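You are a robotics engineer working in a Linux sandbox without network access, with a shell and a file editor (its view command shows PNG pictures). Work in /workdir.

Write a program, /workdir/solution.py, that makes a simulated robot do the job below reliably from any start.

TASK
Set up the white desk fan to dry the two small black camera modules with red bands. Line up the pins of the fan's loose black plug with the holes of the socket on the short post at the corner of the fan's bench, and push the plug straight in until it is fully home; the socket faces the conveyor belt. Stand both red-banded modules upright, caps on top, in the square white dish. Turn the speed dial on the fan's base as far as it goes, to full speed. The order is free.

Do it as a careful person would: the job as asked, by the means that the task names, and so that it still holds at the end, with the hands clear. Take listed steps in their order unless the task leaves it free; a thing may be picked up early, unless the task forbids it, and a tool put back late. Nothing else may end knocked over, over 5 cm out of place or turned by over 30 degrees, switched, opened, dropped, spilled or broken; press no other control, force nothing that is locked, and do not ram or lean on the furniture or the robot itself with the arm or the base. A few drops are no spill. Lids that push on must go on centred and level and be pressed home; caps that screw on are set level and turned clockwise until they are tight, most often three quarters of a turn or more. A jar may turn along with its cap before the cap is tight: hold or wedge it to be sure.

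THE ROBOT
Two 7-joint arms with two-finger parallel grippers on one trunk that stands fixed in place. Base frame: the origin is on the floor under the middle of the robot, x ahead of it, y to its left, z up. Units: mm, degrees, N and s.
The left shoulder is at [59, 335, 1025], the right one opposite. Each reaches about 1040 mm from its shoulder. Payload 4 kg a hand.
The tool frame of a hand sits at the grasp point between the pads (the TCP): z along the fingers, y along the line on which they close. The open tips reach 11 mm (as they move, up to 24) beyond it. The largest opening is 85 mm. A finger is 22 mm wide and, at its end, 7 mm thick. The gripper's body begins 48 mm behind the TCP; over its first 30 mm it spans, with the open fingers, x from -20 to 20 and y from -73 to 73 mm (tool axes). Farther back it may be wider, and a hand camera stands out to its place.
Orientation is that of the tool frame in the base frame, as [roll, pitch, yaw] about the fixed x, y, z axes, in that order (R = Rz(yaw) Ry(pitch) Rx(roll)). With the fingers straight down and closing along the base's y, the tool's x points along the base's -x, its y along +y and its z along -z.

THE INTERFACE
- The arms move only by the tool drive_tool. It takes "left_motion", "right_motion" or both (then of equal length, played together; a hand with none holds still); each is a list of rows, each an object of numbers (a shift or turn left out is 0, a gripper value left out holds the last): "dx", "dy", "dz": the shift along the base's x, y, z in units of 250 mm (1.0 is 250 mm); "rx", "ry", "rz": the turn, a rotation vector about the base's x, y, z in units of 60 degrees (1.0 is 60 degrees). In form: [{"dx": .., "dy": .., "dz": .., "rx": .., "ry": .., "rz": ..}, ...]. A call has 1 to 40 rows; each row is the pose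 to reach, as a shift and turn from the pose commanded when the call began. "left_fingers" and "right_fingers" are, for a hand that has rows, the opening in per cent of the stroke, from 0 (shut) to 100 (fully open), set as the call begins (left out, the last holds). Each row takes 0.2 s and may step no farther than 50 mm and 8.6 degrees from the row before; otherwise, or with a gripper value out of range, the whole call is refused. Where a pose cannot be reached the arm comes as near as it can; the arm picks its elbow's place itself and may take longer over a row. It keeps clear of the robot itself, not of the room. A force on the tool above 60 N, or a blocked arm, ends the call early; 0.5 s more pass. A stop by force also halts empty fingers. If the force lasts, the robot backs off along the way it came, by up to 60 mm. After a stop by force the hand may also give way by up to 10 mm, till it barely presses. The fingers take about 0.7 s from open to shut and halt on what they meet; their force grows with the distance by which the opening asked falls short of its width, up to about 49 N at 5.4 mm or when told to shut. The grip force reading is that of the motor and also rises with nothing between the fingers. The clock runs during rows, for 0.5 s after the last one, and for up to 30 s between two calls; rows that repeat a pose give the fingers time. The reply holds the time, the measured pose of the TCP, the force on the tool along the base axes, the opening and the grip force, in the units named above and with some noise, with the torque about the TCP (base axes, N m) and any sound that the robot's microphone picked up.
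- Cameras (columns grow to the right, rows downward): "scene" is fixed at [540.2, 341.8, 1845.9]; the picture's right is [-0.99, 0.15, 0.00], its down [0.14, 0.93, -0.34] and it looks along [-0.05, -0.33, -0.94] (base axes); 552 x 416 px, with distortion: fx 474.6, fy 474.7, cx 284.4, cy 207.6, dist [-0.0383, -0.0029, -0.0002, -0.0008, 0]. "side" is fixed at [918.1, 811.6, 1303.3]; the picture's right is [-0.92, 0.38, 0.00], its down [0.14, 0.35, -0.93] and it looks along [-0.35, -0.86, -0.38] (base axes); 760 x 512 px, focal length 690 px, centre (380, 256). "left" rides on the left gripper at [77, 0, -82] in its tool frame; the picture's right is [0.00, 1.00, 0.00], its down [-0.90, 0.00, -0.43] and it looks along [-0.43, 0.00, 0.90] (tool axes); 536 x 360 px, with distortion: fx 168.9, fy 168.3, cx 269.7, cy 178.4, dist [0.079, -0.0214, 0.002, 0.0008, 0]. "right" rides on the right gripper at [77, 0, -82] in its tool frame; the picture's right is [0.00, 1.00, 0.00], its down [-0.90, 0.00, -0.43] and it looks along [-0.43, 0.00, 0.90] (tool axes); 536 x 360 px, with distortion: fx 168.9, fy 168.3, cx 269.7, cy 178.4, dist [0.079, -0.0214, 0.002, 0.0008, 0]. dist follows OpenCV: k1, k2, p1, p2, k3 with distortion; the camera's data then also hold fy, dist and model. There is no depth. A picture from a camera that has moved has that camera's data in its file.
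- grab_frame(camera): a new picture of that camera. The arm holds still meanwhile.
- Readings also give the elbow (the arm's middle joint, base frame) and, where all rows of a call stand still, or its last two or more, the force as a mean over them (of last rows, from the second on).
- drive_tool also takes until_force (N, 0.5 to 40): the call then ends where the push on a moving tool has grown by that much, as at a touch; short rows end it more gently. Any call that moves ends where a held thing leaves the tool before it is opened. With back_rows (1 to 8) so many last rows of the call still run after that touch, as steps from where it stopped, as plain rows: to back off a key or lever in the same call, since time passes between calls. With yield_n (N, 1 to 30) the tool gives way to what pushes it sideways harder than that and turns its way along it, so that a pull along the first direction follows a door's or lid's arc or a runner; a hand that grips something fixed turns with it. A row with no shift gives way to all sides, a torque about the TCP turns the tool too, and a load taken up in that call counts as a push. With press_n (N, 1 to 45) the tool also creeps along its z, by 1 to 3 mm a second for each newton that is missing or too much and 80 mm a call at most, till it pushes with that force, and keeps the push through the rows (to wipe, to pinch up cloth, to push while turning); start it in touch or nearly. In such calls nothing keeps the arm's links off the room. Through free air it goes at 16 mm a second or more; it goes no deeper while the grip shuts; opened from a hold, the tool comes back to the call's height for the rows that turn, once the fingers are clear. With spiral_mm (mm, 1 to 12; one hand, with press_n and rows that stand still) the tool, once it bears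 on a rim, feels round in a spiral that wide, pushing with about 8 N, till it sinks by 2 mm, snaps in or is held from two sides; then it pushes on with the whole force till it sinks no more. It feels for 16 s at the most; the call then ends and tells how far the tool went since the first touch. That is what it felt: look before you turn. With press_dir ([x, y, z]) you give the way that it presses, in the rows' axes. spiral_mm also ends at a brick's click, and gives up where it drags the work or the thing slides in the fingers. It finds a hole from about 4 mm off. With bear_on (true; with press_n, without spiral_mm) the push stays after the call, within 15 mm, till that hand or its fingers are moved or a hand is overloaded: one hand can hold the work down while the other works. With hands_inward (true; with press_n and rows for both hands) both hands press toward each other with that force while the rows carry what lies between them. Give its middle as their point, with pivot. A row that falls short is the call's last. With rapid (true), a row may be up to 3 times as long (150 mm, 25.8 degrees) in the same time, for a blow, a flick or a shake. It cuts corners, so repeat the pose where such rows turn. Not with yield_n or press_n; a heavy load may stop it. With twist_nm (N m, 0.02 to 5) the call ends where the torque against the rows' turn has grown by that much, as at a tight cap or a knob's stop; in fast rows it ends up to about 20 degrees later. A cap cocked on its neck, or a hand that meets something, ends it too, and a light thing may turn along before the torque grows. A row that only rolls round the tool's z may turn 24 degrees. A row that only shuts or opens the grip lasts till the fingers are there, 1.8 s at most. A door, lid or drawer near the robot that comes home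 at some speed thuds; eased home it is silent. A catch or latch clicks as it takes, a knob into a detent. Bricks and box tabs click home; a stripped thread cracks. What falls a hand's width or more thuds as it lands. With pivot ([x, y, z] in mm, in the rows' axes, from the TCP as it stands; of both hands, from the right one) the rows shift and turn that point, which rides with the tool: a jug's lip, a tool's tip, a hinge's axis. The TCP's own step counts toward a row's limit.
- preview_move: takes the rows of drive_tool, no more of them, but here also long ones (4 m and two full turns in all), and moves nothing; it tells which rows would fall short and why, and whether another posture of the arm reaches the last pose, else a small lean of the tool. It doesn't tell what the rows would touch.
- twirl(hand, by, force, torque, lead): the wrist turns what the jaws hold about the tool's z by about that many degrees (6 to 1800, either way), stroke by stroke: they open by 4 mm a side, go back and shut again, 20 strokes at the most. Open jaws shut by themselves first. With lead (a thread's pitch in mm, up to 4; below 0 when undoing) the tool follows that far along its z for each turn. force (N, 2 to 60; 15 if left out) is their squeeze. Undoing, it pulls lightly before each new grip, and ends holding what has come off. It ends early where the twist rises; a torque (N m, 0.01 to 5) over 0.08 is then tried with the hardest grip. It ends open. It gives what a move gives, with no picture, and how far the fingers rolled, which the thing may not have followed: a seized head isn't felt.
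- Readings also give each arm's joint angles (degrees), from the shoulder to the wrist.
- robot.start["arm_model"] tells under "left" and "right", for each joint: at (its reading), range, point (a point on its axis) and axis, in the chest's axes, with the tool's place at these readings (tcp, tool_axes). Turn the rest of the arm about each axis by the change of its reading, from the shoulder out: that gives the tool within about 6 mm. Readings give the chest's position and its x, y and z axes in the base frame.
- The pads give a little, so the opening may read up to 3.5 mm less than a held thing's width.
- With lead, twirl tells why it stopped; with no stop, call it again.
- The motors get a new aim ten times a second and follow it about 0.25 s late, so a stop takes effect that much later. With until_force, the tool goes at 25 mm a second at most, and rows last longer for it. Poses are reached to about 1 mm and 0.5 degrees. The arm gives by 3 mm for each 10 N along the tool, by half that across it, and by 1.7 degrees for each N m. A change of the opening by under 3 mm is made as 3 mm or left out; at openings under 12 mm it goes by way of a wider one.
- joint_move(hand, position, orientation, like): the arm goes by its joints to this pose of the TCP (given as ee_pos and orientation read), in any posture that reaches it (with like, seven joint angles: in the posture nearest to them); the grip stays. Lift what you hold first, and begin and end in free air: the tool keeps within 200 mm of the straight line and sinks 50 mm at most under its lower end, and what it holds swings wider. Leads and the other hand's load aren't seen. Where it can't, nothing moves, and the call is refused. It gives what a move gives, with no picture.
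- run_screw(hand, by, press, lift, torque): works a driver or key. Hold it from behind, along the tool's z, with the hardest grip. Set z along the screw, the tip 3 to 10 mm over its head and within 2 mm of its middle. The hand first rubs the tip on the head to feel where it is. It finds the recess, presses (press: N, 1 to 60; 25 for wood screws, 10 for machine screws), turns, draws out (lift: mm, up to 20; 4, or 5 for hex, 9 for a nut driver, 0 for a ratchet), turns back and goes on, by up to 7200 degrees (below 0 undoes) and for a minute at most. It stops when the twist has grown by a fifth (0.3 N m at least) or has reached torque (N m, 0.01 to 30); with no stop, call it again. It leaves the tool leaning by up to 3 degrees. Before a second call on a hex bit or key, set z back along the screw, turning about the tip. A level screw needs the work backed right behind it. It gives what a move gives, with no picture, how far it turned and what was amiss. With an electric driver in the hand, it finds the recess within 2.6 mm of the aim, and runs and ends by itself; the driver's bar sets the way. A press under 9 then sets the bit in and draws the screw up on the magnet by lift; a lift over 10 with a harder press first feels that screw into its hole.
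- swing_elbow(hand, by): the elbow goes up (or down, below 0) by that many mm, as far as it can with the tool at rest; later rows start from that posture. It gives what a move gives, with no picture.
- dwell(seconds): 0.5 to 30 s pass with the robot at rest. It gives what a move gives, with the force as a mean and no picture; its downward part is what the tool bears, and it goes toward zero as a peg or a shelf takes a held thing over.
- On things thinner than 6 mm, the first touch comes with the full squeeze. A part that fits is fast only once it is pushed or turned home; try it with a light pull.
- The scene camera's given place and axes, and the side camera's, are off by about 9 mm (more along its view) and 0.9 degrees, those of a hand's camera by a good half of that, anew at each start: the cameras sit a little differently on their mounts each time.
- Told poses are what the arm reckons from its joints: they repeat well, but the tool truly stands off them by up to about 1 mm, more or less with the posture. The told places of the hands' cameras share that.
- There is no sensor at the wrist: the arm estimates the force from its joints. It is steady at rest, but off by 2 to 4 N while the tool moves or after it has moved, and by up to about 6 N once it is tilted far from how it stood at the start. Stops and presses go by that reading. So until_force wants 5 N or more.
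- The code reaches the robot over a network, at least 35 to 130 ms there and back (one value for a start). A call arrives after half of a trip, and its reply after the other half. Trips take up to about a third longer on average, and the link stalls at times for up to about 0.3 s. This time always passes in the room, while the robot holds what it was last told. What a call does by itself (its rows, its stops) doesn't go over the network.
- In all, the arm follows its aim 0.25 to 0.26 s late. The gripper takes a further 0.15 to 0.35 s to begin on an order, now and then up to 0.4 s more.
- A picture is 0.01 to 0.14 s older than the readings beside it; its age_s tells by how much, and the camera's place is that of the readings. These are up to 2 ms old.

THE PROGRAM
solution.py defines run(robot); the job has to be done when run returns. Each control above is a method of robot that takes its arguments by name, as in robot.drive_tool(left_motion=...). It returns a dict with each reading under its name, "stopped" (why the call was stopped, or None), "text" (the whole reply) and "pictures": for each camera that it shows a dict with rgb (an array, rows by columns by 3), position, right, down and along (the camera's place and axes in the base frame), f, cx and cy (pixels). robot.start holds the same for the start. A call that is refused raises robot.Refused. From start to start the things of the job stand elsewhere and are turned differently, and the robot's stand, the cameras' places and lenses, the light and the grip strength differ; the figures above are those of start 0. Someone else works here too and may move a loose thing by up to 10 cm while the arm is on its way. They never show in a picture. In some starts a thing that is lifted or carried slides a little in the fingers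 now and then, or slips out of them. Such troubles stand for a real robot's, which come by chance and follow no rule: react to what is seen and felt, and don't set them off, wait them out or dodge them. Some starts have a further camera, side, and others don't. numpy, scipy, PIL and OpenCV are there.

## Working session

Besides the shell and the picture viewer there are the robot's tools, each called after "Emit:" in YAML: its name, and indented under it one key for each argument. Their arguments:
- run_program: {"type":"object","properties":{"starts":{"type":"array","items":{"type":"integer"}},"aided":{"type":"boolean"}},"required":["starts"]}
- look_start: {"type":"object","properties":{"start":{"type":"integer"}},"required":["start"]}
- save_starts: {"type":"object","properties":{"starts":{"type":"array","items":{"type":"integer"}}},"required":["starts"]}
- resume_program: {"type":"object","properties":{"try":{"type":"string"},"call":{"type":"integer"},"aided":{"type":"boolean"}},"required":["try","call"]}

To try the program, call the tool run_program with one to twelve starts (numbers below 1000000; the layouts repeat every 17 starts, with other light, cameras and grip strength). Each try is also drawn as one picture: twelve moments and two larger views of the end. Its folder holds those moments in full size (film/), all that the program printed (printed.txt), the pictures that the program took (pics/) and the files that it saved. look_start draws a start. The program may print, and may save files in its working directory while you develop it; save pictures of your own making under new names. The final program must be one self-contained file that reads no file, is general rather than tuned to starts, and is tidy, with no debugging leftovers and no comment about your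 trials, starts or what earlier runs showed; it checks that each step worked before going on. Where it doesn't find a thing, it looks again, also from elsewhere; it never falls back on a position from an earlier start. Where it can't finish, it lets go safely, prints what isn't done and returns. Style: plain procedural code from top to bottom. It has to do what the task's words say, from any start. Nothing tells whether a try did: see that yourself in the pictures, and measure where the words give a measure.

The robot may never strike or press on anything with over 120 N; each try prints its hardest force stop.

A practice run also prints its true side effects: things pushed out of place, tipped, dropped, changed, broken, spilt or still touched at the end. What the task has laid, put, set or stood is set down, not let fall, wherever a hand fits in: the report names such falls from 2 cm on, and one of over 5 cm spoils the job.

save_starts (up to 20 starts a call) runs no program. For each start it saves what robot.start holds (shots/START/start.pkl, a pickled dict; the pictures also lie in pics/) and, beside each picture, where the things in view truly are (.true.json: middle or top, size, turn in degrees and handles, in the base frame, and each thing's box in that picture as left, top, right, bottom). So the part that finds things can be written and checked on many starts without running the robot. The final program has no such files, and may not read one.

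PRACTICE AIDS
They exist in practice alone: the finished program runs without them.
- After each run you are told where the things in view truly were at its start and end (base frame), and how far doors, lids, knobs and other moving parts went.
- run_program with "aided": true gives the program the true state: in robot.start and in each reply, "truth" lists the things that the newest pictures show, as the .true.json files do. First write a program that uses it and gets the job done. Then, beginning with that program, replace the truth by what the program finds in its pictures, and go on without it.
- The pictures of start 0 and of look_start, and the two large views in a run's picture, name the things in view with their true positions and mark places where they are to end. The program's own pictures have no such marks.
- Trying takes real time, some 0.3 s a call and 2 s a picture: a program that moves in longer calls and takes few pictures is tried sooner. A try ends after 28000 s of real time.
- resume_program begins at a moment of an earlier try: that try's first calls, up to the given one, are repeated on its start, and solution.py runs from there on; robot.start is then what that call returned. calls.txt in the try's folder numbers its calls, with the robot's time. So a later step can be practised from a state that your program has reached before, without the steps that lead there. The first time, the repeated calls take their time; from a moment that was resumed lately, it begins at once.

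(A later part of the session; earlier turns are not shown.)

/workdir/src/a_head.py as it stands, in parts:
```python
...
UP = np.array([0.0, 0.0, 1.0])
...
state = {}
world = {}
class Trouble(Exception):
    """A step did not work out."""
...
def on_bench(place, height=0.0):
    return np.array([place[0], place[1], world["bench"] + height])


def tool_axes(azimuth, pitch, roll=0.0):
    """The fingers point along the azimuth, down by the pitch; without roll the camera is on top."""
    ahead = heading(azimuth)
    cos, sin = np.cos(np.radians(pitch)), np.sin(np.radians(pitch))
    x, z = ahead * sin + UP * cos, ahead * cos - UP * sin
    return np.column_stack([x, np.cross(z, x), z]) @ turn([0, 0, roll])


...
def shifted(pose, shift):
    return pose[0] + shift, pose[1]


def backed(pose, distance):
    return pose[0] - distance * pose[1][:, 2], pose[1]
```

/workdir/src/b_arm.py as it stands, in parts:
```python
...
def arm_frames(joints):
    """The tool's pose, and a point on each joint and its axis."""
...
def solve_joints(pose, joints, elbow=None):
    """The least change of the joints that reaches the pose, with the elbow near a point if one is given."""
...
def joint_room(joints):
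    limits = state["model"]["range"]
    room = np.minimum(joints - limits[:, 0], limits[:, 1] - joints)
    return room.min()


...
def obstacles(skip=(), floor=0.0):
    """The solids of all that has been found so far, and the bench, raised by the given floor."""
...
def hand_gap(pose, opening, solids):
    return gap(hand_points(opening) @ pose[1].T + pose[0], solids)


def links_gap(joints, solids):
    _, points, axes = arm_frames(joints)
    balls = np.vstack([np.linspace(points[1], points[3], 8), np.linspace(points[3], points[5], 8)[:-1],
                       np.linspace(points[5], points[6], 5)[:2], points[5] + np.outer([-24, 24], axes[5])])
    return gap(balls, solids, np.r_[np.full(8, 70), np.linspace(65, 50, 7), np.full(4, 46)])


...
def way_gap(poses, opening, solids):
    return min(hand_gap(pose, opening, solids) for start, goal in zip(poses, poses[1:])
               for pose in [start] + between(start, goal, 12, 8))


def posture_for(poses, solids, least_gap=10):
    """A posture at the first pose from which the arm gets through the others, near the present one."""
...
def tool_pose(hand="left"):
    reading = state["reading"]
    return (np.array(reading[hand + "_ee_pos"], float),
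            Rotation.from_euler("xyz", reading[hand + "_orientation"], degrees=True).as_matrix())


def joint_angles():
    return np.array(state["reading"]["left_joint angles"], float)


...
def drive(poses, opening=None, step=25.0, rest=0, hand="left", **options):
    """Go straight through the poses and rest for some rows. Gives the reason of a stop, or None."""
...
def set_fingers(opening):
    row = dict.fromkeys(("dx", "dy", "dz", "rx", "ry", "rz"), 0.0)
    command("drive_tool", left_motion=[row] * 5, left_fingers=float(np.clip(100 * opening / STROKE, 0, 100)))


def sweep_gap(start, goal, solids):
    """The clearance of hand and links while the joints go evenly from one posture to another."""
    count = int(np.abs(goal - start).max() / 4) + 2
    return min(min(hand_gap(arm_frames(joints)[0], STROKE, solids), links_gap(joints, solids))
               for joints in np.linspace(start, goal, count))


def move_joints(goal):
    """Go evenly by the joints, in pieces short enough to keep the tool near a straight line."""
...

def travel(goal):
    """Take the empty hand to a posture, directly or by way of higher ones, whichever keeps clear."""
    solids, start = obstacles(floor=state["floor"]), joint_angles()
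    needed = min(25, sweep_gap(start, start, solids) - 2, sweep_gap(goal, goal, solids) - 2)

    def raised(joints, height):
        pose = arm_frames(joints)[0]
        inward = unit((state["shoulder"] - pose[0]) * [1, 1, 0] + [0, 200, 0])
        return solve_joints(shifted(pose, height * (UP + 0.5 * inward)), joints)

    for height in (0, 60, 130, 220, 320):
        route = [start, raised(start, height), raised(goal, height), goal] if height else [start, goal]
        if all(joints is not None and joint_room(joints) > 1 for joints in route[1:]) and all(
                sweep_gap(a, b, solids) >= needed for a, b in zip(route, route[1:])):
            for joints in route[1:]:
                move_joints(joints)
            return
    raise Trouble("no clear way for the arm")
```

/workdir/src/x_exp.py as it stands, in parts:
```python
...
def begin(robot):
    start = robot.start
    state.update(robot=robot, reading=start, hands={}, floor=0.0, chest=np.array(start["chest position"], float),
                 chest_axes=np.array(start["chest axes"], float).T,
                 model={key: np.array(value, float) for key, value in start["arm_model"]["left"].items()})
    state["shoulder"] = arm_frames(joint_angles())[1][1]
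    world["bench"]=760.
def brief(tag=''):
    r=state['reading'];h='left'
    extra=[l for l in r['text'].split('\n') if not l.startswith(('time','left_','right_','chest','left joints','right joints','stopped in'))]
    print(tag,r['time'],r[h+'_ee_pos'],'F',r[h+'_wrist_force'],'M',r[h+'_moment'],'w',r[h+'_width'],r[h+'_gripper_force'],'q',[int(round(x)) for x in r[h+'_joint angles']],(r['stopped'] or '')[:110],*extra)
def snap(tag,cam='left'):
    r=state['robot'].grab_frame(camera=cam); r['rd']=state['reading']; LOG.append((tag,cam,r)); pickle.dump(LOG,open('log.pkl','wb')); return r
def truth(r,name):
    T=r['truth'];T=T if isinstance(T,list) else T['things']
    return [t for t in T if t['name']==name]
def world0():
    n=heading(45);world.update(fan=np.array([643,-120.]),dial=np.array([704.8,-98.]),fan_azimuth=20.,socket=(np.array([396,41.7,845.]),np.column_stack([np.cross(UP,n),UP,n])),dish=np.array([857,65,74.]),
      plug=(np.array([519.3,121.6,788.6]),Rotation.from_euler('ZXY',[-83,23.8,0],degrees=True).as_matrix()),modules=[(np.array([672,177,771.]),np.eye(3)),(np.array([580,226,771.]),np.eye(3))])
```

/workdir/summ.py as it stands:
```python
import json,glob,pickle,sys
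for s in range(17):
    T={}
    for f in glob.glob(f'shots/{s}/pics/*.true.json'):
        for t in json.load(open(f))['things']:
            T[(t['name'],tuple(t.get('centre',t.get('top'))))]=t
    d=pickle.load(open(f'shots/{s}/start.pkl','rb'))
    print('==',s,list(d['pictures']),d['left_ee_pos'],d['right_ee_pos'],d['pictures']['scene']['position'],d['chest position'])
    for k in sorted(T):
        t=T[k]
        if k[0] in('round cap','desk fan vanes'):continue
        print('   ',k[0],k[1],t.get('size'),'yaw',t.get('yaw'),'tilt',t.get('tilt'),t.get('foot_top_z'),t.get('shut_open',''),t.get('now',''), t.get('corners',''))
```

View /workdir/start0/pics/000_side.png

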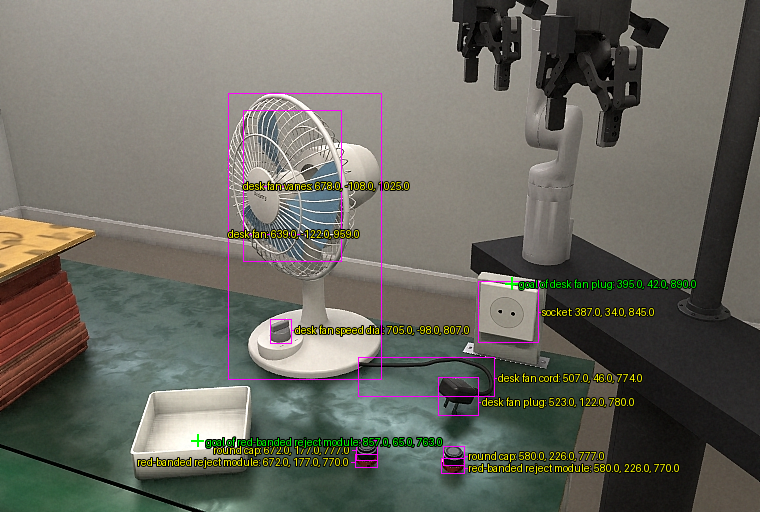

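View /workdir/start0/pics/000_scene.png

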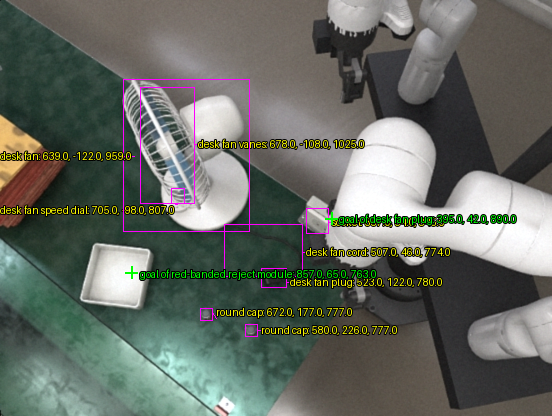

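```bash
cd /workdir && cat geo0.py && cat lib0.py mont.py zoom.py vlog.py && python summ.py | head -60 && cat runs/005_start0/printed.txt | tail -50
```

```text
from lib0 import *
def tip(w): return np.interp(w,[0,25,35,51,70,85],[24.2,24.3,23.5,21,17,13])
def surf(x,y,z,s):
    g=[np.linspace(a,b,max(2,int(np.ceil(abs(b-a)/s))+1)) for a,b in(x,y,z)]
    P=np.stack(np.meshgrid(*g),-1).reshape(-1,3)
    return P[np.any([(P[:,i]==g[i][0])|(P[:,i]==g[i][-1]) for i in range(3)],0)]
def hand(w):
    t=tip(w);h=w/2;k=65+8*w/85
    F=[surf((-11,11),(h,h+7),(t-8,t),4),surf((-11,11),(h,h+14),(t-36,t-8),5),surf((-14,14),(h,h+16),(t-42,t-33),7)]
    for f in np.linspace(0,1,8):
        z=t-40+f*(-65-t+40);x=14+6*f;F.append(surf((-x,x),(h*(1-f),h+31+f*(k-h-31)),(z,z),10))
    F.append(surf((-20,20),(0,k),(-78,-65),12))
    F=np.vstack(F);F=np.vstack([F,F*[1,-1,1]])
    a=np.arange(16)*np.pi/8
    body=np.vstack([np.c_[r*np.cos(a),r*np.sin(a),np.full(16,z)] for z,r in[(-88,34),(-100,38),(-125,38),(-150,39),(-180,39),(-210,39),(-240,44)]])
    cam=surf((-13,13),(-13,13),(-26,0),9)@rotv([0,-np.radians(25.5),0]).T+[77,0,-84]
    return {'finger':F,'body':body,'cam':cam,'stalk':surf((38,70),(-8,8),(-122,-105),10),'vis':surf((38,77),(-45,45),(-168,-130),15),'box':surf((-53,-30),(-17,17),(-118,-83),9)}
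def fan_dist(Q):
    # Q in dial frame: f ahead, l left, z above floor
    f,l,z=Q.T
    r=np.hypot(l,z-1025);prof=np.interp(f,[-70,-62,-45,-30,-16,0,15,25],[60,105,126,135,135,125,102,45])
    cage=np.maximum(np.maximum(r-prof,f-25),-70-f)
    rb=np.hypot(f+63,l);base=np.maximum(rb-107,z-np.interp(rb,[25,60,100,107],[795,783,775,771]))
    neck=np.hypot(f+66,l)-22
    rd=np.hypot(f,l);boss=np.maximum(rd-35,z-796);knob=np.maximum(rd-16,z-812.5)
    return {'cage':cage,'base':base,'neck':neck,'boss':boss,'knob':knob,'bench':z-760}
if __name__=='__main__':
  for name,w,low,zt,cases in[('push',0,814,None,[(ph,p,r) for ph in(80,95) for p in(8,15,22) for r in(-45,-60,-90)]),('pinch',33,799,None,[(ph,p,r) for ph in(70,85,100) for p in(3,6,9) for r in(0,-15)])]:
    H=hand(w)
    for ph,p,r in cases:
        R=tool(ph+180,p,r);tp=H['finger'][H['finger'][:,2]>10]@R.T
        o=-R[:,2]*(24 if w==0 else 17);o[2]=low-tp[:,2].min()
        d={(k,o2):v.min() for k,P in H.items() for o2,v in fan_dist(P@R.T+o).items() if o2 not in('knob','boss')}
        print(name,ph,p,r,[(k,round(float(v))) for k,v in sorted(d.items(),key=lambda kv:kv[1])[:3]])
import numpy as np, cv2, pickle, time
from scipy.spatial.transform import Rotation as Rot
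from scipy.optimize import least_squares
A=np.array
def unit(v):
    v=A(v,float); return v/np.linalg.norm(v)
def rotv(v): return Rot.from_rotvec(v).as_matrix()
def pose(r,h='left'):
    return A(r[h+'_ee_pos'],float), Rot.from_euler('xyz',r[h+'_orientation'],degrees=True).as_matrix()
def tool(az,pitch,roll=0):
    """z points along azimuth az, pitch below level; x (camera side) is up/ahead"""
    a,p=np.radians([az,pitch])
    z=A([np.cos(a)*np.cos(p),np.sin(a)*np.cos(p),-np.sin(p)])
    x=A([np.cos(a)*np.sin(p),np.sin(a)*np.sin(p),np.cos(p)])
    return np.column_stack([x,np.cross(z,x),z])@rotv([0,0,np.radians(roll)])
def fk(start,q,h='left'):
    m=start['arm_model'][h]; c=A(start['chest position'])
    R=np.eye(3);t=np.zeros(3);P=[];Ax=[]
    for i in range(7):
        p=A(m['point'][i])+c;a=unit(m['axis'][i])
        P.append(R@p+t);Ax.append(R@a)
        Ri=rotv(a*np.radians(q[i]-m['at'][i]))
        t=t+R@(p-Ri@p);R=R@Ri
    return R@(A(m['tcp'])+c)+t, R@A(m['tool_axes']).T, A(P), A(Ax)
def ik(start,p,R,q0,h='left',it=60):
    q=A(q0,float);rg=A(start['arm_model'][h]['range'])
    for _ in range(it):
        t,Rt,P,Ax=fk(start,q,h)
        e=np.r_[p-t,300*Rot.from_matrix(R@Rt.T).as_rotvec()]
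        if np.linalg.norm(e)<0.3:break
        J=np.vstack([np.cross(Ax,t-P).T,300*Ax.T])
        dq=np.degrees(J.T@np.linalg.solve(J@J.T+100*np.eye(6),e))
        dq*=min(1,15/np.abs(dq).max())
        q=np.clip(q+dq,rg[:,0]+2,rg[:,1]-2)
    return q,np.linalg.norm(e)
LOG=[]
def rows_to(p0,R0,p,R,step=30,ang=6,hold=0):
    d=p-p0;w=Rot.from_matrix(R@R0.T).as_rotvec(degrees=True)
    n=int(max(1,np.ceil(np.linalg.norm(d)/step),np.ceil(np.linalg.norm(w)/ang)))
    f=list(np.arange(1,n+1)/n)+[1]*hold
    return [dict(zip(['dx','dy','dz','rx','ry','rz'],map(float,np.r_[d*k/250,w*k/60]))) for k in f]
def show(r,h='left',tag=''):
    print(tag,'t',r['time'],r[h+'_ee_pos'],r[h+'_orientation'],'F',r[h+'_wrist_force'],'M',r[h+'_moment'],'w',r[h+'_width'],r[h+'_gripper_force'],'q',r[h+'_joint angles'],'el',r[h+'_elbow'],'stop',r['stopped'],list(r.get('pictures',{})))
import pickle,cv2,numpy as np,sys
def mont(ims,cols):
    h=max(i.shape[0] for i in ims);w=max(i.shape[1] for i in ims)
    rows=(len(ims)+cols-1)//cols
    M=np.zeros((rows*h,cols*w,3),np.uint8)
    for k,i in enumerate(ims): M[k//cols*h:k//cols*h+i.shape[0],k%cols*w:k%cols*w+i.shape[1]]=i
    return M
if __name__=='__main__':
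  for cam in ['scene','side','left']:
    for a,b in[(0,9),(9,17)]:
        ims=[]
        for s in range(a,b):
            d=pickle.load(open(f'shots/{s}/start.pkl','rb'))
            if cam in d['pictures']:
                i=d['pictures'][cam]['rgb'][:,:,::-1].copy();cv2.putText(i,str(s),(5,25),0,0.8,(0,255,255),2);ims.append(i)
        cv2.imwrite(f'v/{cam}_{a}.png',mont(ims,3))
import pickle,sys,cv2,numpy as np
from mont import mont
def zoom(img,c,w,size=400,gamma=1):
    x,y=int(c[0]-w//2),int(c[1]-w//2)
    P=cv2.copyMakeBorder(img,w,w,w,w,0)
    i=P[y+w:y+2*w,x+w:x+2*w,::-1]
    i=cv2.resize(i,(size,size),interpolation=cv2.INTER_CUBIC)
    return (255*(i/255.)**gamma).astype(np.uint8)
if __name__=='__main__':
    L={t:r['pictures'][c] for t,c,r in pickle.load(open('runs/002_start0/log.pkl','rb'))}
    ims=[zoom(L['k']['rgb'],(268,182),160),zoom(L['f']['rgb'],(450,175),200),zoom(L['m']['rgb'],(268,172),70),zoom(L['g']['rgb'],(280,183),80,gamma=.6),zoom(L['g']['rgb'],(132,218),50,gamma=.6),zoom(L['e2']['rgb'],(270,230),130,gamma=.6)]
    cv2.imwrite('v/c.png',mont(ims,3))
import pickle,sys,cv2
from mont import mont
L=pickle.load(open(sys.argv[1],'rb'))
tags=sys.argv[2].split(',')
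ims=[]
for t,c,r in L:
    if t in tags:
        i=r['pictures'][c]['rgb'][:,:,::-1].copy();cv2.putText(i,t,(5,25),0,0.8,(0,255,255),2);ims.append(i)
cv2.imwrite('v/c.png',mont(ims,int(sys.argv[3])))
== 0 ['scene', 'right', 'left', 'side'] [418.4, 190.8, 1149.9] [355.7, -122.4, 1160.4] [ 540.2  341.8 1845.9] [0.2, -0.2, 1024.9]
    desk fan (639.0, -122.0, 959.0) [268.0, 220.0, 399.0] yaw 110.0 tilt 0 [760.0, 1159.0]   
    desk fan cord (507.0, 46.0, 774.0) None yaw None tilt None None   [[600.0, -20.0, 769.0], [607.0, -21.0, 771.0], [485.0, 120.0, 774.0], [447.0, 90.0, 772.0]]
    desk fan plug (523.0, 122.0, 780.0) [36.0, 40.0, 43.0] yaw -83.0 tilt 24 [752.0, 808.0]   
    desk fan speed dial (705.0, -98.0, 807.0) None yaw None tilt None None [0.0, 120.0] 0.0 
    red-banded reject module (580.0, 226.0, 770.0) [25.0, 25.0, 20.0] yaw 135.0 tilt 0 [760.0, 780.0]   
    red-banded reject module (672.0, 177.0, 770.0) [25.0, 25.0, 20.0] yaw 135.0 tilt 0 [760.0, 780.0]   
    socket (387.0, 34.0, 845.0) [84.0, 84.0, 22.0] yaw 135.0 tilt 90 [803.0, 887.0]   
    weighing dish (857.0, 65.0, 763.0) [118.0, 118.0] yaw 74.0 tilt None None   
== 1 ['scene', 'right', 'left', 'side'] [419.9, 186.4, 1103.9] [435.5, -146.6, 1127.0] [ 560.5  108.6 1915.1] [-0.0, 0.1, 1024.8]
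    desk fan (604.0, -157.0, 959.0) [268.0, 220.0, 399.0] yaw 110.0 tilt 0 [760.0, 1159.0]   
    desk fan cord (549.0, 47.0, 768.0) None yaw None tilt None None   [[545.0, -50.0, 764.0], [572.0, -56.0, 771.0], [548.0, 127.0, 770.0], [502.0, 132.0, 787.0]]
    desk fan plug (471.0, 127.0, 781.0) [36.0, 40.0, 43.0] yaw 100.0 tilt 11 [756.0, 806.0]   
    desk fan speed dial (669.0, -133.0, 807.0) None yaw None tilt None None [0.0, 120.0] 0.0 
    red-banded reject module (544.0, 191.0, 770.0) [25.0, 25.0, 20.0] yaw 135.0 tilt 0 [760.0, 780.0]   
    red-banded reject module (636.0, 141.0, 770.0) [25.0, 25.0, 20.0] yaw 135.0 tilt 0 [760.0, 780.0]   
    socket (352.0, -1.0, 845.0) [84.0, 84.0, 22.0] yaw 135.0 tilt 90 [803.0, 887.0]   
    weighing dish (863.0, 15.0, 763.0) [118.0, 118.0] yaw 87.0 tilt None None   
== 2 ['scene', 'right', 'left', 'side'] [344.4, 151.0, 1178.2] [351.0, -134.2, 1174.9] [ 528.2  408.3 2167.6] [0.1, 0.1, 1024.9]
    desk fan (674.0, -157.0, 959.0) [268.0, 220.0, 399.0] yaw 110.0 tilt 0 [760.0, 1159.0]   
    desk fan plug (567.0, 129.0, 781.0) [36.0, 40.0, 43.0] yaw -47.0 tilt 11 [756.0, 806.0]   
    desk fan speed dial (740.0, -133.0, 807.0) None yaw None tilt None None [0.0, 120.0] 0.0 
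    red-banded reject module (615.0, 191.0, 770.0) [25.0, 25.0, 20.0] yaw 135.0 tilt 0 [760.0, 780.0]   
    red-banded reject module (707.0, 141.0, 770.0) [25.0, 25.0, 20.0] yaw 135.0 tilt 0 [760.0, 780.0]   
    socket (423.0, -1.0, 845.0) [84.0, 84.0, 22.0] yaw 135.0 tilt 90 [803.0, 887.0]   
    weighing dish (855.0, 32.0, 763.0) [118.0, 118.0] yaw 0.0 tilt None None   
== 3 ['scene', 'right', 'left', 'side'] [426.6, 172.4, 1125.1] [444.0, -118.8, 1124.5] [ 679.6 -137.4 2230.6] [-0.0, 0.0, 1024.7]
    desk fan (604.0, -157.0, 959.0) [268.0, 220.0, 399.0] yaw 110.0 tilt 0 [760.0, 1159.0]   
    desk fan cord (482.0, 28.0, 773.0) None yaw None tilt None None   [[565.0, -56.0, 769.0], [572.0, -56.0, 771.0], [458.0, 108.0, 771.0], [424.0, 91.0, 765.0]]
    desk fan plug (494.0, 99.0, 779.0) [36.0, 40.0, 43.0] yaw -100.0 tilt 28 [751.0, 808.0]   
    desk fan speed dial (669.0, -133.0, 807.0) None yaw None tilt None None [0.0, 120.0] 0.0 
    red-banded reject module (544.0, 191.0, 770.0) [25.0, 25.0, 20.0] yaw 135.0 tilt 0 [760.0, 780.0]   
    red-banded reject module (636.0, 141.0, 770.0) [25.0, 25.0, 20.0] yaw 135.0 tilt 0 [760.0, 780.0]   
    socket (352.0, -1.0, 845.0) [84.0, 84.0, 22.0] yaw 135.0 tilt 90 [803.0, 887.0]   
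    weighing dish (830.0, 6.0, 763.0) [118.0, 118.0] yaw 118.0 tilt None None   
== 4 ['scene', 'right', 'left', 'side'] [414.3, 199.6, 1140.8] [339.7, -162.4, 1185.0] [ 579.8   70.4 2266.7] [0.0, 0.0, 1024.7]
    desk fan (604.0, -157.0, 959.0) [268.0, 220.0, 399.0] yaw 110.0 tilt 0 [760.0, 1159.0]   
    desk fan plug (724.0, 90.0, 778.0) [36.0, 40.0, 43.0] yaw -159.0 tilt 33 [750.0, 807.0]   
    desk fan speed dial (669.0, -133.0, 807.0) None yaw None tilt None None [0.0, 120.0] 0.0 
    red-banded reject module (544.0, 191.0, 770.0) [25.0, 25.0, 20.0] yaw 135.0 tilt 0 [760.0, 780.0]   
    red-banded reject module (636.0, 141.0, 770.0) [25.0, 25.0, 20.0] yaw 135.0 tilt 0 [760.0, 780.0]   
    socket (352.0, -1.0, 845.0) [84.0, 84.0, 22.0] yaw 135.0 tilt 90 [803.0, 887.0]   
    weighing dish (882.0, -59.0, 763.0) [118.0, 118.0] yaw -152.0 tilt None None   
== 5 ['scene', 'right', 'left', 'side'] [403.6, 220.5, 1163.1] [344.9, -150.6, 1197.0] [ 726.4 -121.2 1860.7] [0.1, 0.1, 1024.8]
    desk fan plug (561.0, 105.0, 781.0) [36.0, 40.0, 43.0] yaw 113.0 tilt 14 [755.0, 807.0]   
    desk fan speed dial (740.0, -133.0, 807.0) None yaw None tilt None None [0.0, 120.0] 0.0 
    red-banded reject module (615.0, 191.0, 770.0) [25.0, 25.0, 20.0] yaw 135.0 tilt 0 [760.0, 780.0]   
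    red-banded reject module (707.0, 141.0, 770.0) [25.0, 25.0, 20.0] yaw 135.0 tilt 0 [760.0, 780.0]   
    socket (423.0, -1.0, 845.0) [84.0, 84.0, 22.0] yaw 135.0 tilt 90 [803.0, 887.0]   
    weighing dish (856.0, 97.0, 763.0) [118.0, 118.0] yaw -97.0 tilt None None   
== 6 ['scene', 'right', 'left', 'side'] [418.3, 190.4, 1132.7] [413.0, -203.1, 1166.3] [ 539.5  248.3 1887.7] [-0.0, -0.1, 1024.8]
    desk fan (604.0, -157.0, 959.0) [268.0, 220.0, 399.0] yaw 110.0 tilt 0 [760.0, 1159.0]   
    desk fan cord (540.0, 37.0, 769.0) None yaw None tilt None None   [[532.0, -46.0, 763.0], [572.0, -56.0, 771.0], [556.0, 116.0, 773.0], [513.0, 134.0, 789.0]]
    desk fan plug (482.0, 138.0, 781.0) [36.0, 40.0, 43.0] yaw 82.0 tilt 7 [757.0, 805.0]   
    desk fan speed dial (669.0, -133.0, 807.0) None yaw None tilt None None [0.0, 120.0] 0.0 
    red-banded reject module (544.0, 191.0, 770.0) [25.0, 25.0, 20.0] yaw 135.0 tilt 0 [760.0, 780.0]   
    red-banded reject module (636.0, 141.0, 770.0) [25.0, 25.0, 20.0] yaw 135.0 tilt 0 [760.0, 780.0]   
    socket (352.0, -1.0, 845.0) [84.0, 84.0, 22.0] yaw 135.0 tilt 90 [803.0, 887.0]   
    weighing dish (907.0, -106.0, 763.0) [118.0, 118.0] yaw -119.0 tilt None None   
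== 7 ['scene', 'right', 'left', 'side'] [326.5, 186.9, 1197.0] [361.8, -105.2, 1178.8] [ 615.8  101.9 1949. ] [-0.1, -0.0, 1024.8]
[  6.63836424  41.93425926 -28.98345283  88.2567294   21.95773132
  56.59281562 -48.87201202] 4.033528097163449
above 14.0 [519.9, 121.3, 856.0] F [0.8, 0.2, -0.4] M [0.15, 0.15, 0.02] w 85.1 0.1 q [8, 41, -26, 88, 20, 56, -47] 
[ 1.6 -0.5  2.6 -0.1 -2.1 -0.4  1.7]
at 16.1 [519.3, 121.7, 806.2] F [0.7, -0.6, -1.7] M [0.21, 0.18, 0.0] w 52.5 0.1 q [9, 45, -24, 91, 22, 49, -48] 
shut 18.4 [519.5, 121.7, 805.9] F [1.0, -1.4, -1.6] M [0.34, 0.21, 0.07] w 35.9 47.7 q [9, 45, -24, 91, 22, 49, -48] 
lift 20.2 [519.1, 122.0, 856.1] F [1.4, 0.2, -3.0] M [0.0, 0.21, -0.13] w 35.9 48.1 q [8, 41, -27, 89, 20, 56, -48] 
mid 22.4 [502.3, 117.3, 859.4] F [3.7, -2.9, -2.7] M [-0.04, 0.07, 0.1] w 35.9 48.4 q [3, 43, -39, 91, 30, 58, -11] 
mid 24.7 [484.8, 114.4, 863.1] F [4.3, -3.3, -1.5] M [-0.1, 0.17, 0.15] w 35.9 48.7 q [-3, 45, -51, 94, 40, 61, 26] 
mid 27.4 [464.2, 112.1, 866.7] F [3.6, -2.5, -3.5] M [0.03, 0.41, -0.03] w 36.3 48.7 q [-7, 48, -62, 98, 49, 65, 64] 
pre 31.1 [438.3, 84.2, 851.3] F [2.5, 0.8, -1.9] M [-0.03, 0.12, 0.21] w 35.9 47.9 q [-25, 89, -78, 76, 20, 81, 98] 
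[{'name': 'desk fan plug', 'centre': [420.0, 66.0, 843.0], 'size': [36.0, 40.0, 43.0], 'yaw': 135.0, 'tilt': 88, 'foot_top_z': [822.0, 864.0]}]
pre 33.1 [431.0, 76.0, 853.0] F [3.5, 1.1, -2.9] M [-0.03, 0.23, 0.23] w 35.9 47.8 q [-25, 89, -78, 77, 20, 80, 98] 
in 18 34.8 [428.7, 74.8, 851.6] F [3.7, 1.2, -2.3] M [-0.01, 0.28, 0.19] w 35.9 48.0 q [-25, 89, -78, 78, 20, 79, 98] 
in 15 36.3 [428.7, 74.7, 851.8] F [7.2, 5.6, -1.7] M [0.01, 0.28, 0.11] w 35.9 48.6 q [-25, 89, -78, 78, 20, 79, 98] 
in 12 38.1 [425.1, 70.6, 853.8] F [7.1, 7.1, 2.6] M [-0.14, 0.24, 0.31] w 35.9 48.3 q [-25, 89, -78, 78, 19, 78, 98] 
in 9 39.7 [421.7, 67.7, 853.7] F [7.0, 9.4, 7.2] M [-0.25, 0.28, 0.13] w 35.9 48.6 q [-25, 89, -78, 79, 19, 77, 97] 
in 6 41.3 [420.5, 66.3, 853.6] F [7.7, 9.3, 8.4] M [-0.25, 0.41, 0.06] w 35.9 48.5 q [-25, 89, -78, 79, 19, 77, 97] 
in 3 42.9 [420.4, 66.3, 853.5] F [10.7, 15.4, 12.2] M [-0.38, 0.53, 0.0] w 35.9 48.2 q [-25, 89, -78, 79, 19, 77, 97] 
in 1 44.7 [419.1, 64.9, 853.5] F [14.0, 21.3, 15.5] M [-0.66, 0.58, 0.06] w 35.9 48.1 q [-25, 88, -78, 80, 19, 76, 97] 
in -1 46.5 [418.7, 64.2, 852.8] F [17.8, 27.6, 17.4] M [-0.53, 0.56, -0.09] w 35.9 48.6 q [-25, 88, -78, 80, 20, 76, 97] 
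in -3 48.3 [415.0, 61.1, 852.6] F [21.5, 31.9, 19.2] M [-0.28, 0.54, 0.01] w 35.9 48.3 q [-24, 88, -77, 81, 20, 75, 96]  heard: snap
in -5 49.9 [415.0, 61.0, 852.7] F [24.4, 37.1, 21.6] M [-0.09, 0.44, -0.21] w 35.9 48.3 q [-24, 88, -77, 81, 20, 75, 96] 
in -8 51.3 [414.9, 60.9, 852.8] F [3.0, 4.2, -1.8] M [-0.08, 0.18, 0.2] w 35.9 48.0 q [-24, 88, -77, 81, 20, 75, 97] stopped in row 5 (left hand): the force on the tool passed its limit at 60 N (the readings are from after the  stops so far: 1, the hardest at 60 N
[{'name': 'desk fan plug', 'centre': [397.0, 43.0, 845.0], 'size': [36.0, 40.0, 43.0], 'yaw': 135.0, 'tilt': 90, 'foot_top_z': [825.0, 865.0]}]
 52.7 [415.0, 61.0, 852.5] F [-0.4, 3.0, -1.0] M [0.19, -0.29, 0.62] w 35.9 48.2 q [-24, 88, -77, 81, 19, 75, 97]  stops so far: 1, the hardest at 60 N
out 55.7 [447.4, 93.0, 873.5] F [-0.6, 1.1, -0.4] M [0.04, 0.12, 0.23] w 54.8 0.1 q [-25, 87, -78, 73, 18, 84, 99]  stops so far: 1, the hardest at 60 N
```

```bash
cd /workdir && python geo0.py; python - <<'E'
import pickle,json
d=json.load(open('shots/0/pics/000_side.true.json')) if __import__('os').path.exists('shots/0/pics/000_side.true.json') else None
import glob;print(glob.glob('shots/0/*'),glob.glob('shots/0/pics/*'))
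E
python vlog.py runs/004_start0/log.pkl k0,k1,k2,d0 2
```

```text
push 80 8 -45 [(('finger', 'cage'), 14), (('finger', 'base'), 21), (('finger', 'bench'), 23)]
push 80 8 -60 [(('finger', 'base'), 13), (('finger', 'cage'), 16), (('finger', 'bench'), 17)]
push 80 8 -90 [(('finger', 'base'), 8), (('finger', 'bench'), 15), (('finger', 'cage'), 17)]
push 80 15 -45 [(('finger', 'cage'), 2), (('finger', 'base'), 27), (('finger', 'neck'), 29)]
push 80 15 -60 [(('finger', 'cage'), 3), (('finger', 'base'), 22), (('finger', 'bench'), 28)]
push 80 15 -90 [(('finger', 'cage'), 5), (('finger', 'base'), 15), (('finger', 'bench'), 26)]
push 80 22 -45 [(('finger', 'cage'), -9), (('finger', 'neck'), 29), (('finger', 'base'), 33)]
push 80 22 -60 [(('finger', 'cage'), -9), (('finger', 'neck'), 29), (('finger', 'base'), 30)]
push 80 22 -90 [(('finger', 'cage'), -8), (('finger', 'base'), 26), (('finger', 'neck'), 33)]
push 95 8 -45 [(('finger', 'cage'), 14), (('finger', 'base'), 17), (('finger', 'bench'), 23)]
push 95 8 -60 [(('finger', 'cage'), 5), (('finger', 'base'), 10), (('finger', 'bench'), 17)]
push 95 8 -90 [(('finger', 'base'), 0), (('finger', 'cage'), 9), (('finger', 'bench'), 15)]
push 95 15 -45 [(('finger', 'cage'), 3), (('finger', 'neck'), 23), (('finger', 'base'), 25)]
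push 95 15 -60 [(('finger', 'cage'), -7), (('finger', 'base'), 18), (('finger', 'neck'), 25)]
push 95 15 -90 [(('finger', 'cage'), -3), (('finger', 'base'), 13), (('finger', 'bench'), 26)]
push 95 22 -45 [(('finger', 'cage'), -8), (('vis', 'cage'), 11), (('body', 'cage'), 20)]
push 95 22 -60 [(('finger', 'cage'), -18), (('body', 'cage'), 20), (('finger', 'neck'), 23)]
push 95 22 -90 [(('finger', 'cage'), -14), (('body', 'cage'), 23), (('finger', 'base'), 25)]
pinch 70 3 0 [(('box', 'bench'), 3), (('finger', 'base'), 9), (('finger', 'neck'), 17)]
pinch 70 3 -15 [(('box', 'bench'), 7), (('finger', 'neck'), 16), (('box', 'base'), 20)]
pinch 70 6 0 [(('box', 'bench'), 8), (('finger', 'base'), 9), (('finger', 'neck'), 17)]
pinch 70 6 -15 [(('box', 'bench'), 12), (('finger', 'neck'), 16), (('finger', 'base'), 21)]
pinch 70 9 0 [(('finger', 'base'), 9), (('box', 'bench'), 14), (('finger', 'neck'), 17)]
pinch 70 9 -15 [(('finger', 'neck'), 16), (('box', 'bench'), 18), (('finger', 'base'), 21)]
pinch 85 3 0 [(('box', 'bench'), 3), (('finger', 'base'), 7), (('box', 'base'), 10)]
pinch 85 3 -15 [(('box', 'base'), 6), (('box', 'bench'), 7), (('finger', 'neck'), 12)]
pinch 85 6 0 [(('finger', 'base'), 8), (('box', 'bench'), 8), (('box', 'base'), 12)]
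pinch 85 6 -15 [(('box', 'base'), 10), (('finger', 'neck'), 12), (('box', 'bench'), 12)]
pinch 85 9 0 [(('finger', 'base'), 8), (('cam', 'cage'), 9), (('box', 'base'), 13)]
pinch 85 9 -15 [(('finger', 'neck'), 12), (('box', 'base'), 13), (('box', 'bench'), 18)]
pinch 100 3 0 [(('box', 'base'), -5), (('box', 'bench'), 3), (('finger', 'base'), 4)]
pinch 100 3 -15 [(('box', 'base'), -1), (('finger', 'neck'), 5), (('box', 'bench'), 7)]
pinch 100 6 0 [(('box', 'base'), -3), (('finger', 'neck'), 5), (('finger', 'base'), 6)]
pinch 100 6 -15 [(('box', 'base'), 4), (('finger', 'neck'), 5), (('cam', 'cage'), 11)]
pinch 100 9 0 [(('cam', 'cage'), 0), (('box', 'base'), 3), (('finger', 'neck'), 4)]
pinch 100 9 -15 [(('finger', 'neck'), 5), (('cam', 'cage'), 5), (('box', 'base'), 9)]
['shots/0/start.pkl', 'shots/0/pics'] ['shots/0/pics/000_scene.png', 'shots/0/pics/000_left.json', 'shots/0/pics/000_left.png', 'shots/0/pics/000_side.true.json', 'shots/0/pics/000_scene.json', 'shots/0/pics/000_scene.true.json', 'shots/0/pics/000_right.true.json', 'shots/0/pics/000_right.png', 'shots/0/pics/000_left.true.json', 'shots/0/pics/000_side.json', 'shots/0/pics/000_right.json', 'shots/0/pics/000_side.png']
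```

View /workdir/v/c.png

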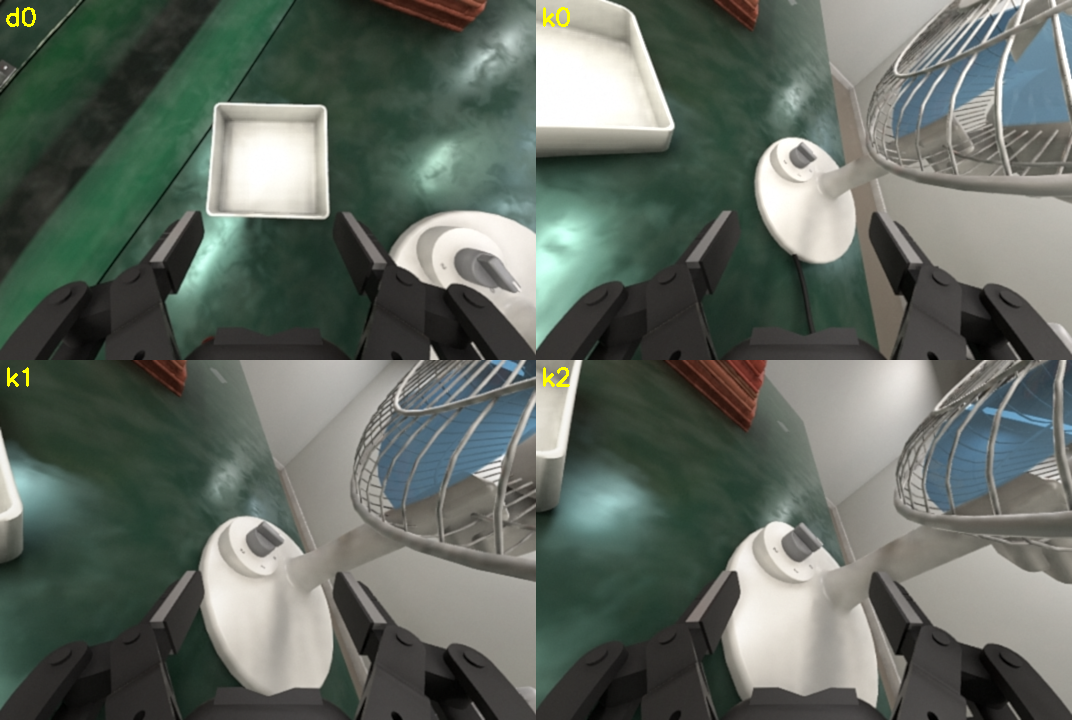

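```bash
cd /workdir && cat > e_dial1.py <<'E'
def run(robot):
    begin(robot);world0()
    drive([(np.array([260,-380,1200.]),tool_pose('right')[1])],hand='right',step=45)
    def pinch(phi):
        R=tool_axes(20+phi+180,6,0)
        return on_bench(world['dial'],55)-R[:,2]*16,R
    sol=obstacles(skip=('dial',))
    way=[shifted(backed(pinch(85),130),20*UP),backed(pinch(85),40),pinch(85),pinch(60)]
    q=posture_for(way,sol,5);print(q,way_gap(way,42,sol),way_gap(way[2:],42,sol))
    del world['plug']
    travel(q);brief('above');snap('a')
    def look(tag):
        r=snap(tag,'side');print('   ',truth(r,'desk fan speed dial'),truth(r,'desk fan'))
    drive(way[1:3],opening=44,step=10,rest=2);brief('at');snap('b');look('bs')
    for k in range(6):
        set_fingers(28);brief('shut')
        for phi in(80,75,70,65,60):
            s=drive([pinch(phi)],rest=2,twist_nm=0.6);brief('turn %d'%phi)
            if s:break
        look('t%d'%k)
        set_fingers(42);look('o%d'%k)
        drive([pinch(phi) for phi in (68,76,85)],rest=1);brief('back')
        if s:break
    snap('c')
    drive([backed(pinch(85),60)]);snap('d');look('e')
E
cat src/a_head.py src/b_arm.py src/x_exp.py e_dial1.py > solution.py
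```

```text
(no output)
```

Emit:
run_program:
  starts: [0]
  aided: true

```text
start 0: the program crashed; ended at 2 s after 1 calls; force stops 0; side effects: none; picture: runs/006_start0/film.png
truly, at the start (base frame, mm): desk fan plug middle [523.0, 122.0, 780.0], turned -83.0 degrees; socket middle [387.0, 34.0, 845.0], turned 135.0 degrees; red-banded reject module middle [672.0, 177.0, 770.0], turned 135.0 degrees; weighing dish top [857.0, 65.0, 763.0], turned 74.0 degrees; red-banded reject module middle [580.0, 226.0, 770.0], turned 135.0 degrees; desk fan speed dial middle [705.0, -98.0, 807.0], turned to 0.0 degrees (shut 0.0, open 120.0); desk fan vanes middle [678.0, -108.0, 1025.0], turned to -0.0 degrees (shut 0.0, open 180.0); round cap middle [580.0, 226.0, 777.0], turned 135.0 degrees; desk fan middle [639.0, -122.0, 959.0], turned 110.0 degrees; desk fan cord middle [507.0, 46.0, 774.0]; round cap middle [672.0, 177.0, 777.0], turned 135.0 degrees
truly, at the end (base frame, mm): desk fan plug middle [523.0, 122.0, 780.0], turned -83.0 degrees; socket middle [387.0, 34.0, 845.0], turned 135.0 degrees; red-banded reject module middle [672.0, 177.0, 770.0], turned 135.0 degrees; weighing dish top [857.0, 65.0, 763.0], turned 74.0 degrees; red-banded reject module middle [580.0, 226.0, 770.0], turned 135.0 degrees; desk fan speed dial middle [705.0, -98.0, 807.0], turned to 0.0 degrees (shut 0.0, open 120.0); round cap middle [580.0, 226.0, 777.0], turned 135.0 degrees; desk fan cord middle [507.0, 46.0, 774.0]; desk fan vanes middle [678.0, -108.0, 1025.0], turned to -0.0 degrees (shut 0.0, open 180.0); round cap middle [672.0, 177.0, 777.0], turned 135.0 degrees
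truly, parts that move: desk fan speed dial turns from 0 (shut) to 120 (open) degrees: 0 at the start, 0 to 0 on the way, 0 at the end; desk fan vanes turns from 0 (shut) to 180 (open) degrees: -0 at the start, -0 to -0 on the way, -0 at the end
[-24.73390315  80.6134099  -43.21272174  84.07757668 -68.84544236
  45.28777354 152.20062229] 6.91645634622979 6.91645634622979
Traceback (most recent call last):
  File "solution.py", line 423, in run
    travel(q);brief('above');snap('a')
    ~~~~~~^^^
  File "solution.py", line 389, in travel
    raise Trouble("no clear way for the arm")
<run_path>.Trouble: no clear way for the arm
```

```bash
cd /workdir && cat > t9.py <<'E'
import pickle,sys
exec(open('src/a_head.py').read());exec(open('src/b_arm.py').read());exec(open('src/x_exp.py').read())
np.set_printoptions(precision=1,suppress=True,linewidth=170)
class R: start=pickle.load(open('shots/0/start.pkl','rb'))
begin(R);world0();del world['plug']
print(state['model']['range'])
q=np.array([-24.7,80.6,-43.2,84,-68.8,45.3,152.2]);s=joint_angles();sol=obstacles()
for j in np.linspace(s,q,12):
    p=arm_frames(j)[0];print(p[0],[round(hand_gap(p,85,[o])) for o in sol],round(links_gap(j,sol)))
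E
python t9.py
```

```text
[[-175.  175.]
 [-126.  126.]
 [-175.  175.]
 [   2.  145.]
 [-175.  175.]
 [-117.  117.]
 [-175.  175.]]
[ 418.7  190.9 1149.7] [60, 60, 60, 60, 60, 60, 60, 60, 60, 60, 60, 60, 60, 60, 60, 60, 60, 60, 60, 60, 60, 60, 60, 60, 60] 60
[ 432.5  156.6 1112.8] [60, 60, 60, 60, 60, 60, 60, 60, 60, 60, 60, 60, 60, 60, 60, 60, 60, 60, 60, 60, 60, 60, 60, 60, 60] 60
[ 445.   123.4 1082.6] [60, 60, 60, 60, 60, 60, 60, 60, 60, 60, 60, 60, 60, 60, 60, 60, 60, 60, 60, 60, 60, 60, 60, 60, 60] 60
[ 458.7   92.5 1058.6] [60, 60, 60, 60, 60, 60, 60, 60, 60, 60, 60, 60, 60, 60, 60, 60, 60, 60, 60, 60, 60, 60, 60, 60, 60] 60
[ 475.7   65.4 1039.6] [60, 60, 60, 60, 60, 60, 60, 60, 60, 60, 60, 60, 60, 60, 60, 60, 60, 60, 60, 60, 60, 60, 60, 60, 60] 60
[ 497.    43.3 1023.5] [60, 60, 60, 60, 60, 60, 60, 60, 60, 60, 60, 60, 60, 60, 60, 60, 60, 60, 60, 60, 60, 60, 60, 60, 60] 60
[ 523.    27.4 1007.6] [60, 60, 37, 28, 34, 60, 60, 60, 60, 60, 60, 60, 60, 60, 60, 60, 60, 60, 60, 60, 60, 60, 60, 60, 60] 60
[552.8  18.2 989.3] [60, 60, 11, 6, 3, 28, 40, 53, 60, 60, 60, 60, 60, 60, 60, 60, 60, 60, 60, 60, 60, 60, 60, 60, 60] 60
[584.9  16.  966. ] [60, 60, 8, -7, -11, 9, 17, 31, 53, 60, 60, 60, 60, 60, 60, 60, 60, 60, 60, 60, 60, 60, 60, 60, 60] 60
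[616.8  20.2 935.8] [60, 60, 46, 27, -4, -1, 9, 22, 43, 60, 60, 60, 60, 60, 60, 60, 60, 60, 60, 60, 60, 60, 60, 60, 60] 60
[645.4  29.5 897.3] [60, 60, 60, 58, 43, 40, 42, 51, 60, 60, 60, 60, 60, 60, 60, 60, 60, 60, 60, 60, 60, 60, 60, 60, 60] 60
[667.8  42.3 850.5] [46, 60, 60, 60, 60, 60, 60, 60, 60, 60, 60, 60, 60, 60, 60, 60, 60, 60, 60, 60, 60, 60, 60, 30, 53] 60
```

```bash
cd /workdir && python - <<'E'
s=open('src/b_arm.py').read()
i=s.index('def travel(goal):')
s=s[:i]+'''def travel(goal):
    """Take the empty hand to a posture, directly or by way of postures farther from the work."""
    solids, start = obstacles(floor=state["floor"]), joint_angles()
    needed = min(25, sweep_gap(start, start, solids) - 2, sweep_gap(goal, goal, solids) - 2)

    def withdrawn(joints, shift):
        return solve_joints(shifted(arm_frames(joints)[0], np.array(shift, float)), joints)

    shifts = [(-20, 25, 60), (-50, 70, 120), (-60, 170, 80), (-100, 160, 220), (-120, 280, 160), (-150, 200, 330)]
    routes = ([[]] + [[((start + goal) / 2, shift)] for shift in shifts]
              + [[(start, shift), (goal, shift)] for shift in shifts]
              + [[(start, shift), ((start + goal) / 2, shift), (goal, shift)] for shift in shifts])
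    for stations in routes:
        route = [withdrawn(joints, shift) for joints, shift in stations] + [goal]
        if all(joints is not None and joint_room(joints) > 1 for joints in route) and all(
                sweep_gap(a, b, solids) >= needed for a, b in zip([start] + route, route)):
            for joints in route:
                move_joints(joints)
            return
    raise Trouble("no clear way for the arm")


'''
open('src/b_arm.py','w').write(s)
E
cat src/a_head.py src/b_arm.py src/x_exp.py e_dial1.py > solution.py
```

```text
(no output)
```

Emit:
run_program:
  starts: [0]
  aided: true

```text
start 0: the program ran to its end; ended at 96 s after 71 calls; force stops 0; side effects: none; picture: runs/007_start0/film.png
truly, at the start (base frame, mm): desk fan plug middle [523.0, 122.0, 780.0], turned -83.0 degrees; socket middle [387.0, 34.0, 845.0], turned 135.0 degrees; red-banded reject module middle [672.0, 177.0, 770.0], turned 135.0 degrees; weighing dish top [857.0, 65.0, 763.0], turned 74.0 degrees; red-banded reject module middle [580.0, 226.0, 770.0], turned 135.0 degrees; desk fan speed dial middle [705.0, -98.0, 807.0], turned to 0.0 degrees (shut 0.0, open 120.0); desk fan vanes middle [678.0, -108.0, 1025.0], turned to -0.0 degrees (shut 0.0, open 180.0); round cap middle [580.0, 226.0, 777.0], turned 135.0 degrees; desk fan middle [639.0, -122.0, 959.0], turned 110.0 degrees; desk fan cord middle [507.0, 46.0, 774.0]; round cap middle [672.0, 177.0, 777.0], turned 135.0 degrees
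truly, at the end (base frame, mm): desk fan plug middle [523.0, 122.0, 780.0], turned -77.0 degrees; socket middle [387.0, 34.0, 845.0], turned 135.0 degrees; red-banded reject module middle [672.0, 177.0, 770.0], turned 135.0 degrees; weighing dish top [857.0, 65.0, 763.0], turned 74.0 degrees; red-banded reject module middle [580.0, 226.0, 770.0], turned 135.0 degrees; desk fan speed dial middle [704.0, -108.0, 807.0], turned to 119.9 degrees (shut 0.0, open 120.0); desk fan middle [636.0, -126.0, 959.0], turned 104.0 degrees; desk fan cord middle [512.0, 43.0, 775.0]; weighing dish middle [857.0, 65.0, 780.0], turned 74.0 degrees; round cap middle [672.0, 177.0, 777.0], turned 135.0 degrees; desk fan vanes middle [677.0, -115.0, 1025.0], turned to -0.3 degrees (shut 0.0, open 180.0); round cap middle [580.0, 226.0, 777.0], turned 135.0 degrees
truly, parts that move: desk fan speed dial turns from 0 (shut) to 120 (open) degrees: 0 at the start, 0 to 120 on the way, 119.9 at the end; desk fan vanes turns from 0 (shut) to 180 (open) degrees: -0 at the start, -0.6 to -0 on the way, -0.3 at the end
rns', 'axis': [0.0, 0.0, -1.0], 'pivot': [703.0, -98.0, 796.0], 'now': 120.0, 'shut_open': [0.0, 120.0]}] [{'name': 'desk fan', 'centre': [637.0, -121.0, 959.0], 'size': [268.0, 220.0, 399.0], 'yaw': 110.0, 'tilt': 0, 'foot_top_z': [760.0, 1159.0], 'handles': [[642.0, -120.0, 897.0]]}]
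back 78.6 [703.2, -74.6, 809.4] F [-1.1, -4.8, 15.9] M [-0.37, -0.26, -0.4] w 42.5 3.6 q [-12, 90, -51, 70, -66, 36, 149] 
shut 80.8 [697.2, -74.3, 809.5] F [-10.9, 1.2, 18.0] M [-0.32, -0.25, -0.69] w 30.3 19.3 q [-12, 90, -51, 71, -66, 36, 149] 
turn 80 82.0 [702.1, -75.7, 810.0] F [-18.8, 11.4, 11.5] M [-0.28, 0.07, -0.34] w 30.3 20.5 q [-9, 89, -46, 64, -60, 44, 139] 
turn 75 83.7 [707.9, -79.8, 809.8] F [-9.2, 10.7, 3.4] M [-0.16, 0.3, -0.11] w 30.7 23.3 q [-6, 90, -43, 55, -56, 52, 133] 
turn 70 85.5 [710.5, -82.3, 810.3] F [1.8, 3.8, -7.3] M [-0.32, 0.17, 0.11] w 30.7 22.8 q [-3, 91, -40, 45, -52, 61, 126] 
turn 65 86.9 [708.3, -81.2, 816.6] F [6.9, 0.8, -6.8] M [0.07, 0.0, 0.26] w 30.0 18.8 q [0, 94, -38, 34, -49, 71, 120] 
turn 60 88.8 [707.1, -82.8, 817.1] F [7.5, 2.5, -7.6] M [-0.04, 0.08, 0.06] w 29.2 18.2 q [6, 100, -37, 13, -47, 84, 110] 
    [{'name': 'desk fan speed dial', 'centre': [702.0, -109.0, 814.0], 'handles': [[702.0, -109.0, 812.0]], 'moves': 'turns', 'axis': [0.05, 0.01, -1.0], 'pivot': [702.0, -109.0, 802.0], 'now': 119.9, 'shut_open': [0.0, 120.0]}] [{'name': 'desk fan', 'centre': [626.0, -128.0, 962.0], 'size': [268.0, 220.0, 399.0], 'yaw': 104.0, 'tilt': 3, 'foot_top_z': [756.0, 1167.0], 'handles': [[634.0, -126.0, 900.0]]}]
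    [{'name': 'desk fan speed dial', 'centre': [704.0, -108.0, 807.0], 'handles': [[704.0, -108.0, 806.0]], 'moves': 'turns', 'axis': [0.0, 0.0, -1.0], 'pivot': [704.0, -108.0, 796.0], 'now': 119.9, 'shut_open': [0.0, 120.0]}] [{'name': 'desk fan', 'centre': [636.0, -126.0, 959.0], 'size': [268.0, 220.0, 399.0], 'yaw': 104.0, 'tilt': 0, 'foot_top_z': [760.0, 1159.0], 'handles': [[641.0, -124.0, 897.0]]}]
back 93.8 [697.4, -87.2, 821.8] F [-0.7, -0.8, -0.6] M [-0.06, 0.03, 0.03] w 42.5 0.1 q [-12, 91, -53, 70, -65, 36, 150] 
    [{'name': 'desk fan speed dial', 'centre': [704.0, -108.0, 807.0], 'handles': [[704.0, -108.0, 806.0]], 'moves': 'turns', 'axis': [0.0, 0.0, -1.0], 'pivot': [704.0, -108.0, 796.0], 'now': 119.9, 'shut_open': [0.0, 120.0]}] [{'name': 'desk fan', 'centre': [636.0, -126.0, 959.0], 'size': [268.0, 220.0, 399.0], 'yaw': 104.0, 'tilt': 0, 'foot_top_z': [760.0, 1159.0], 'handles': [[641.0, -124.0, 897.0]]}]
```

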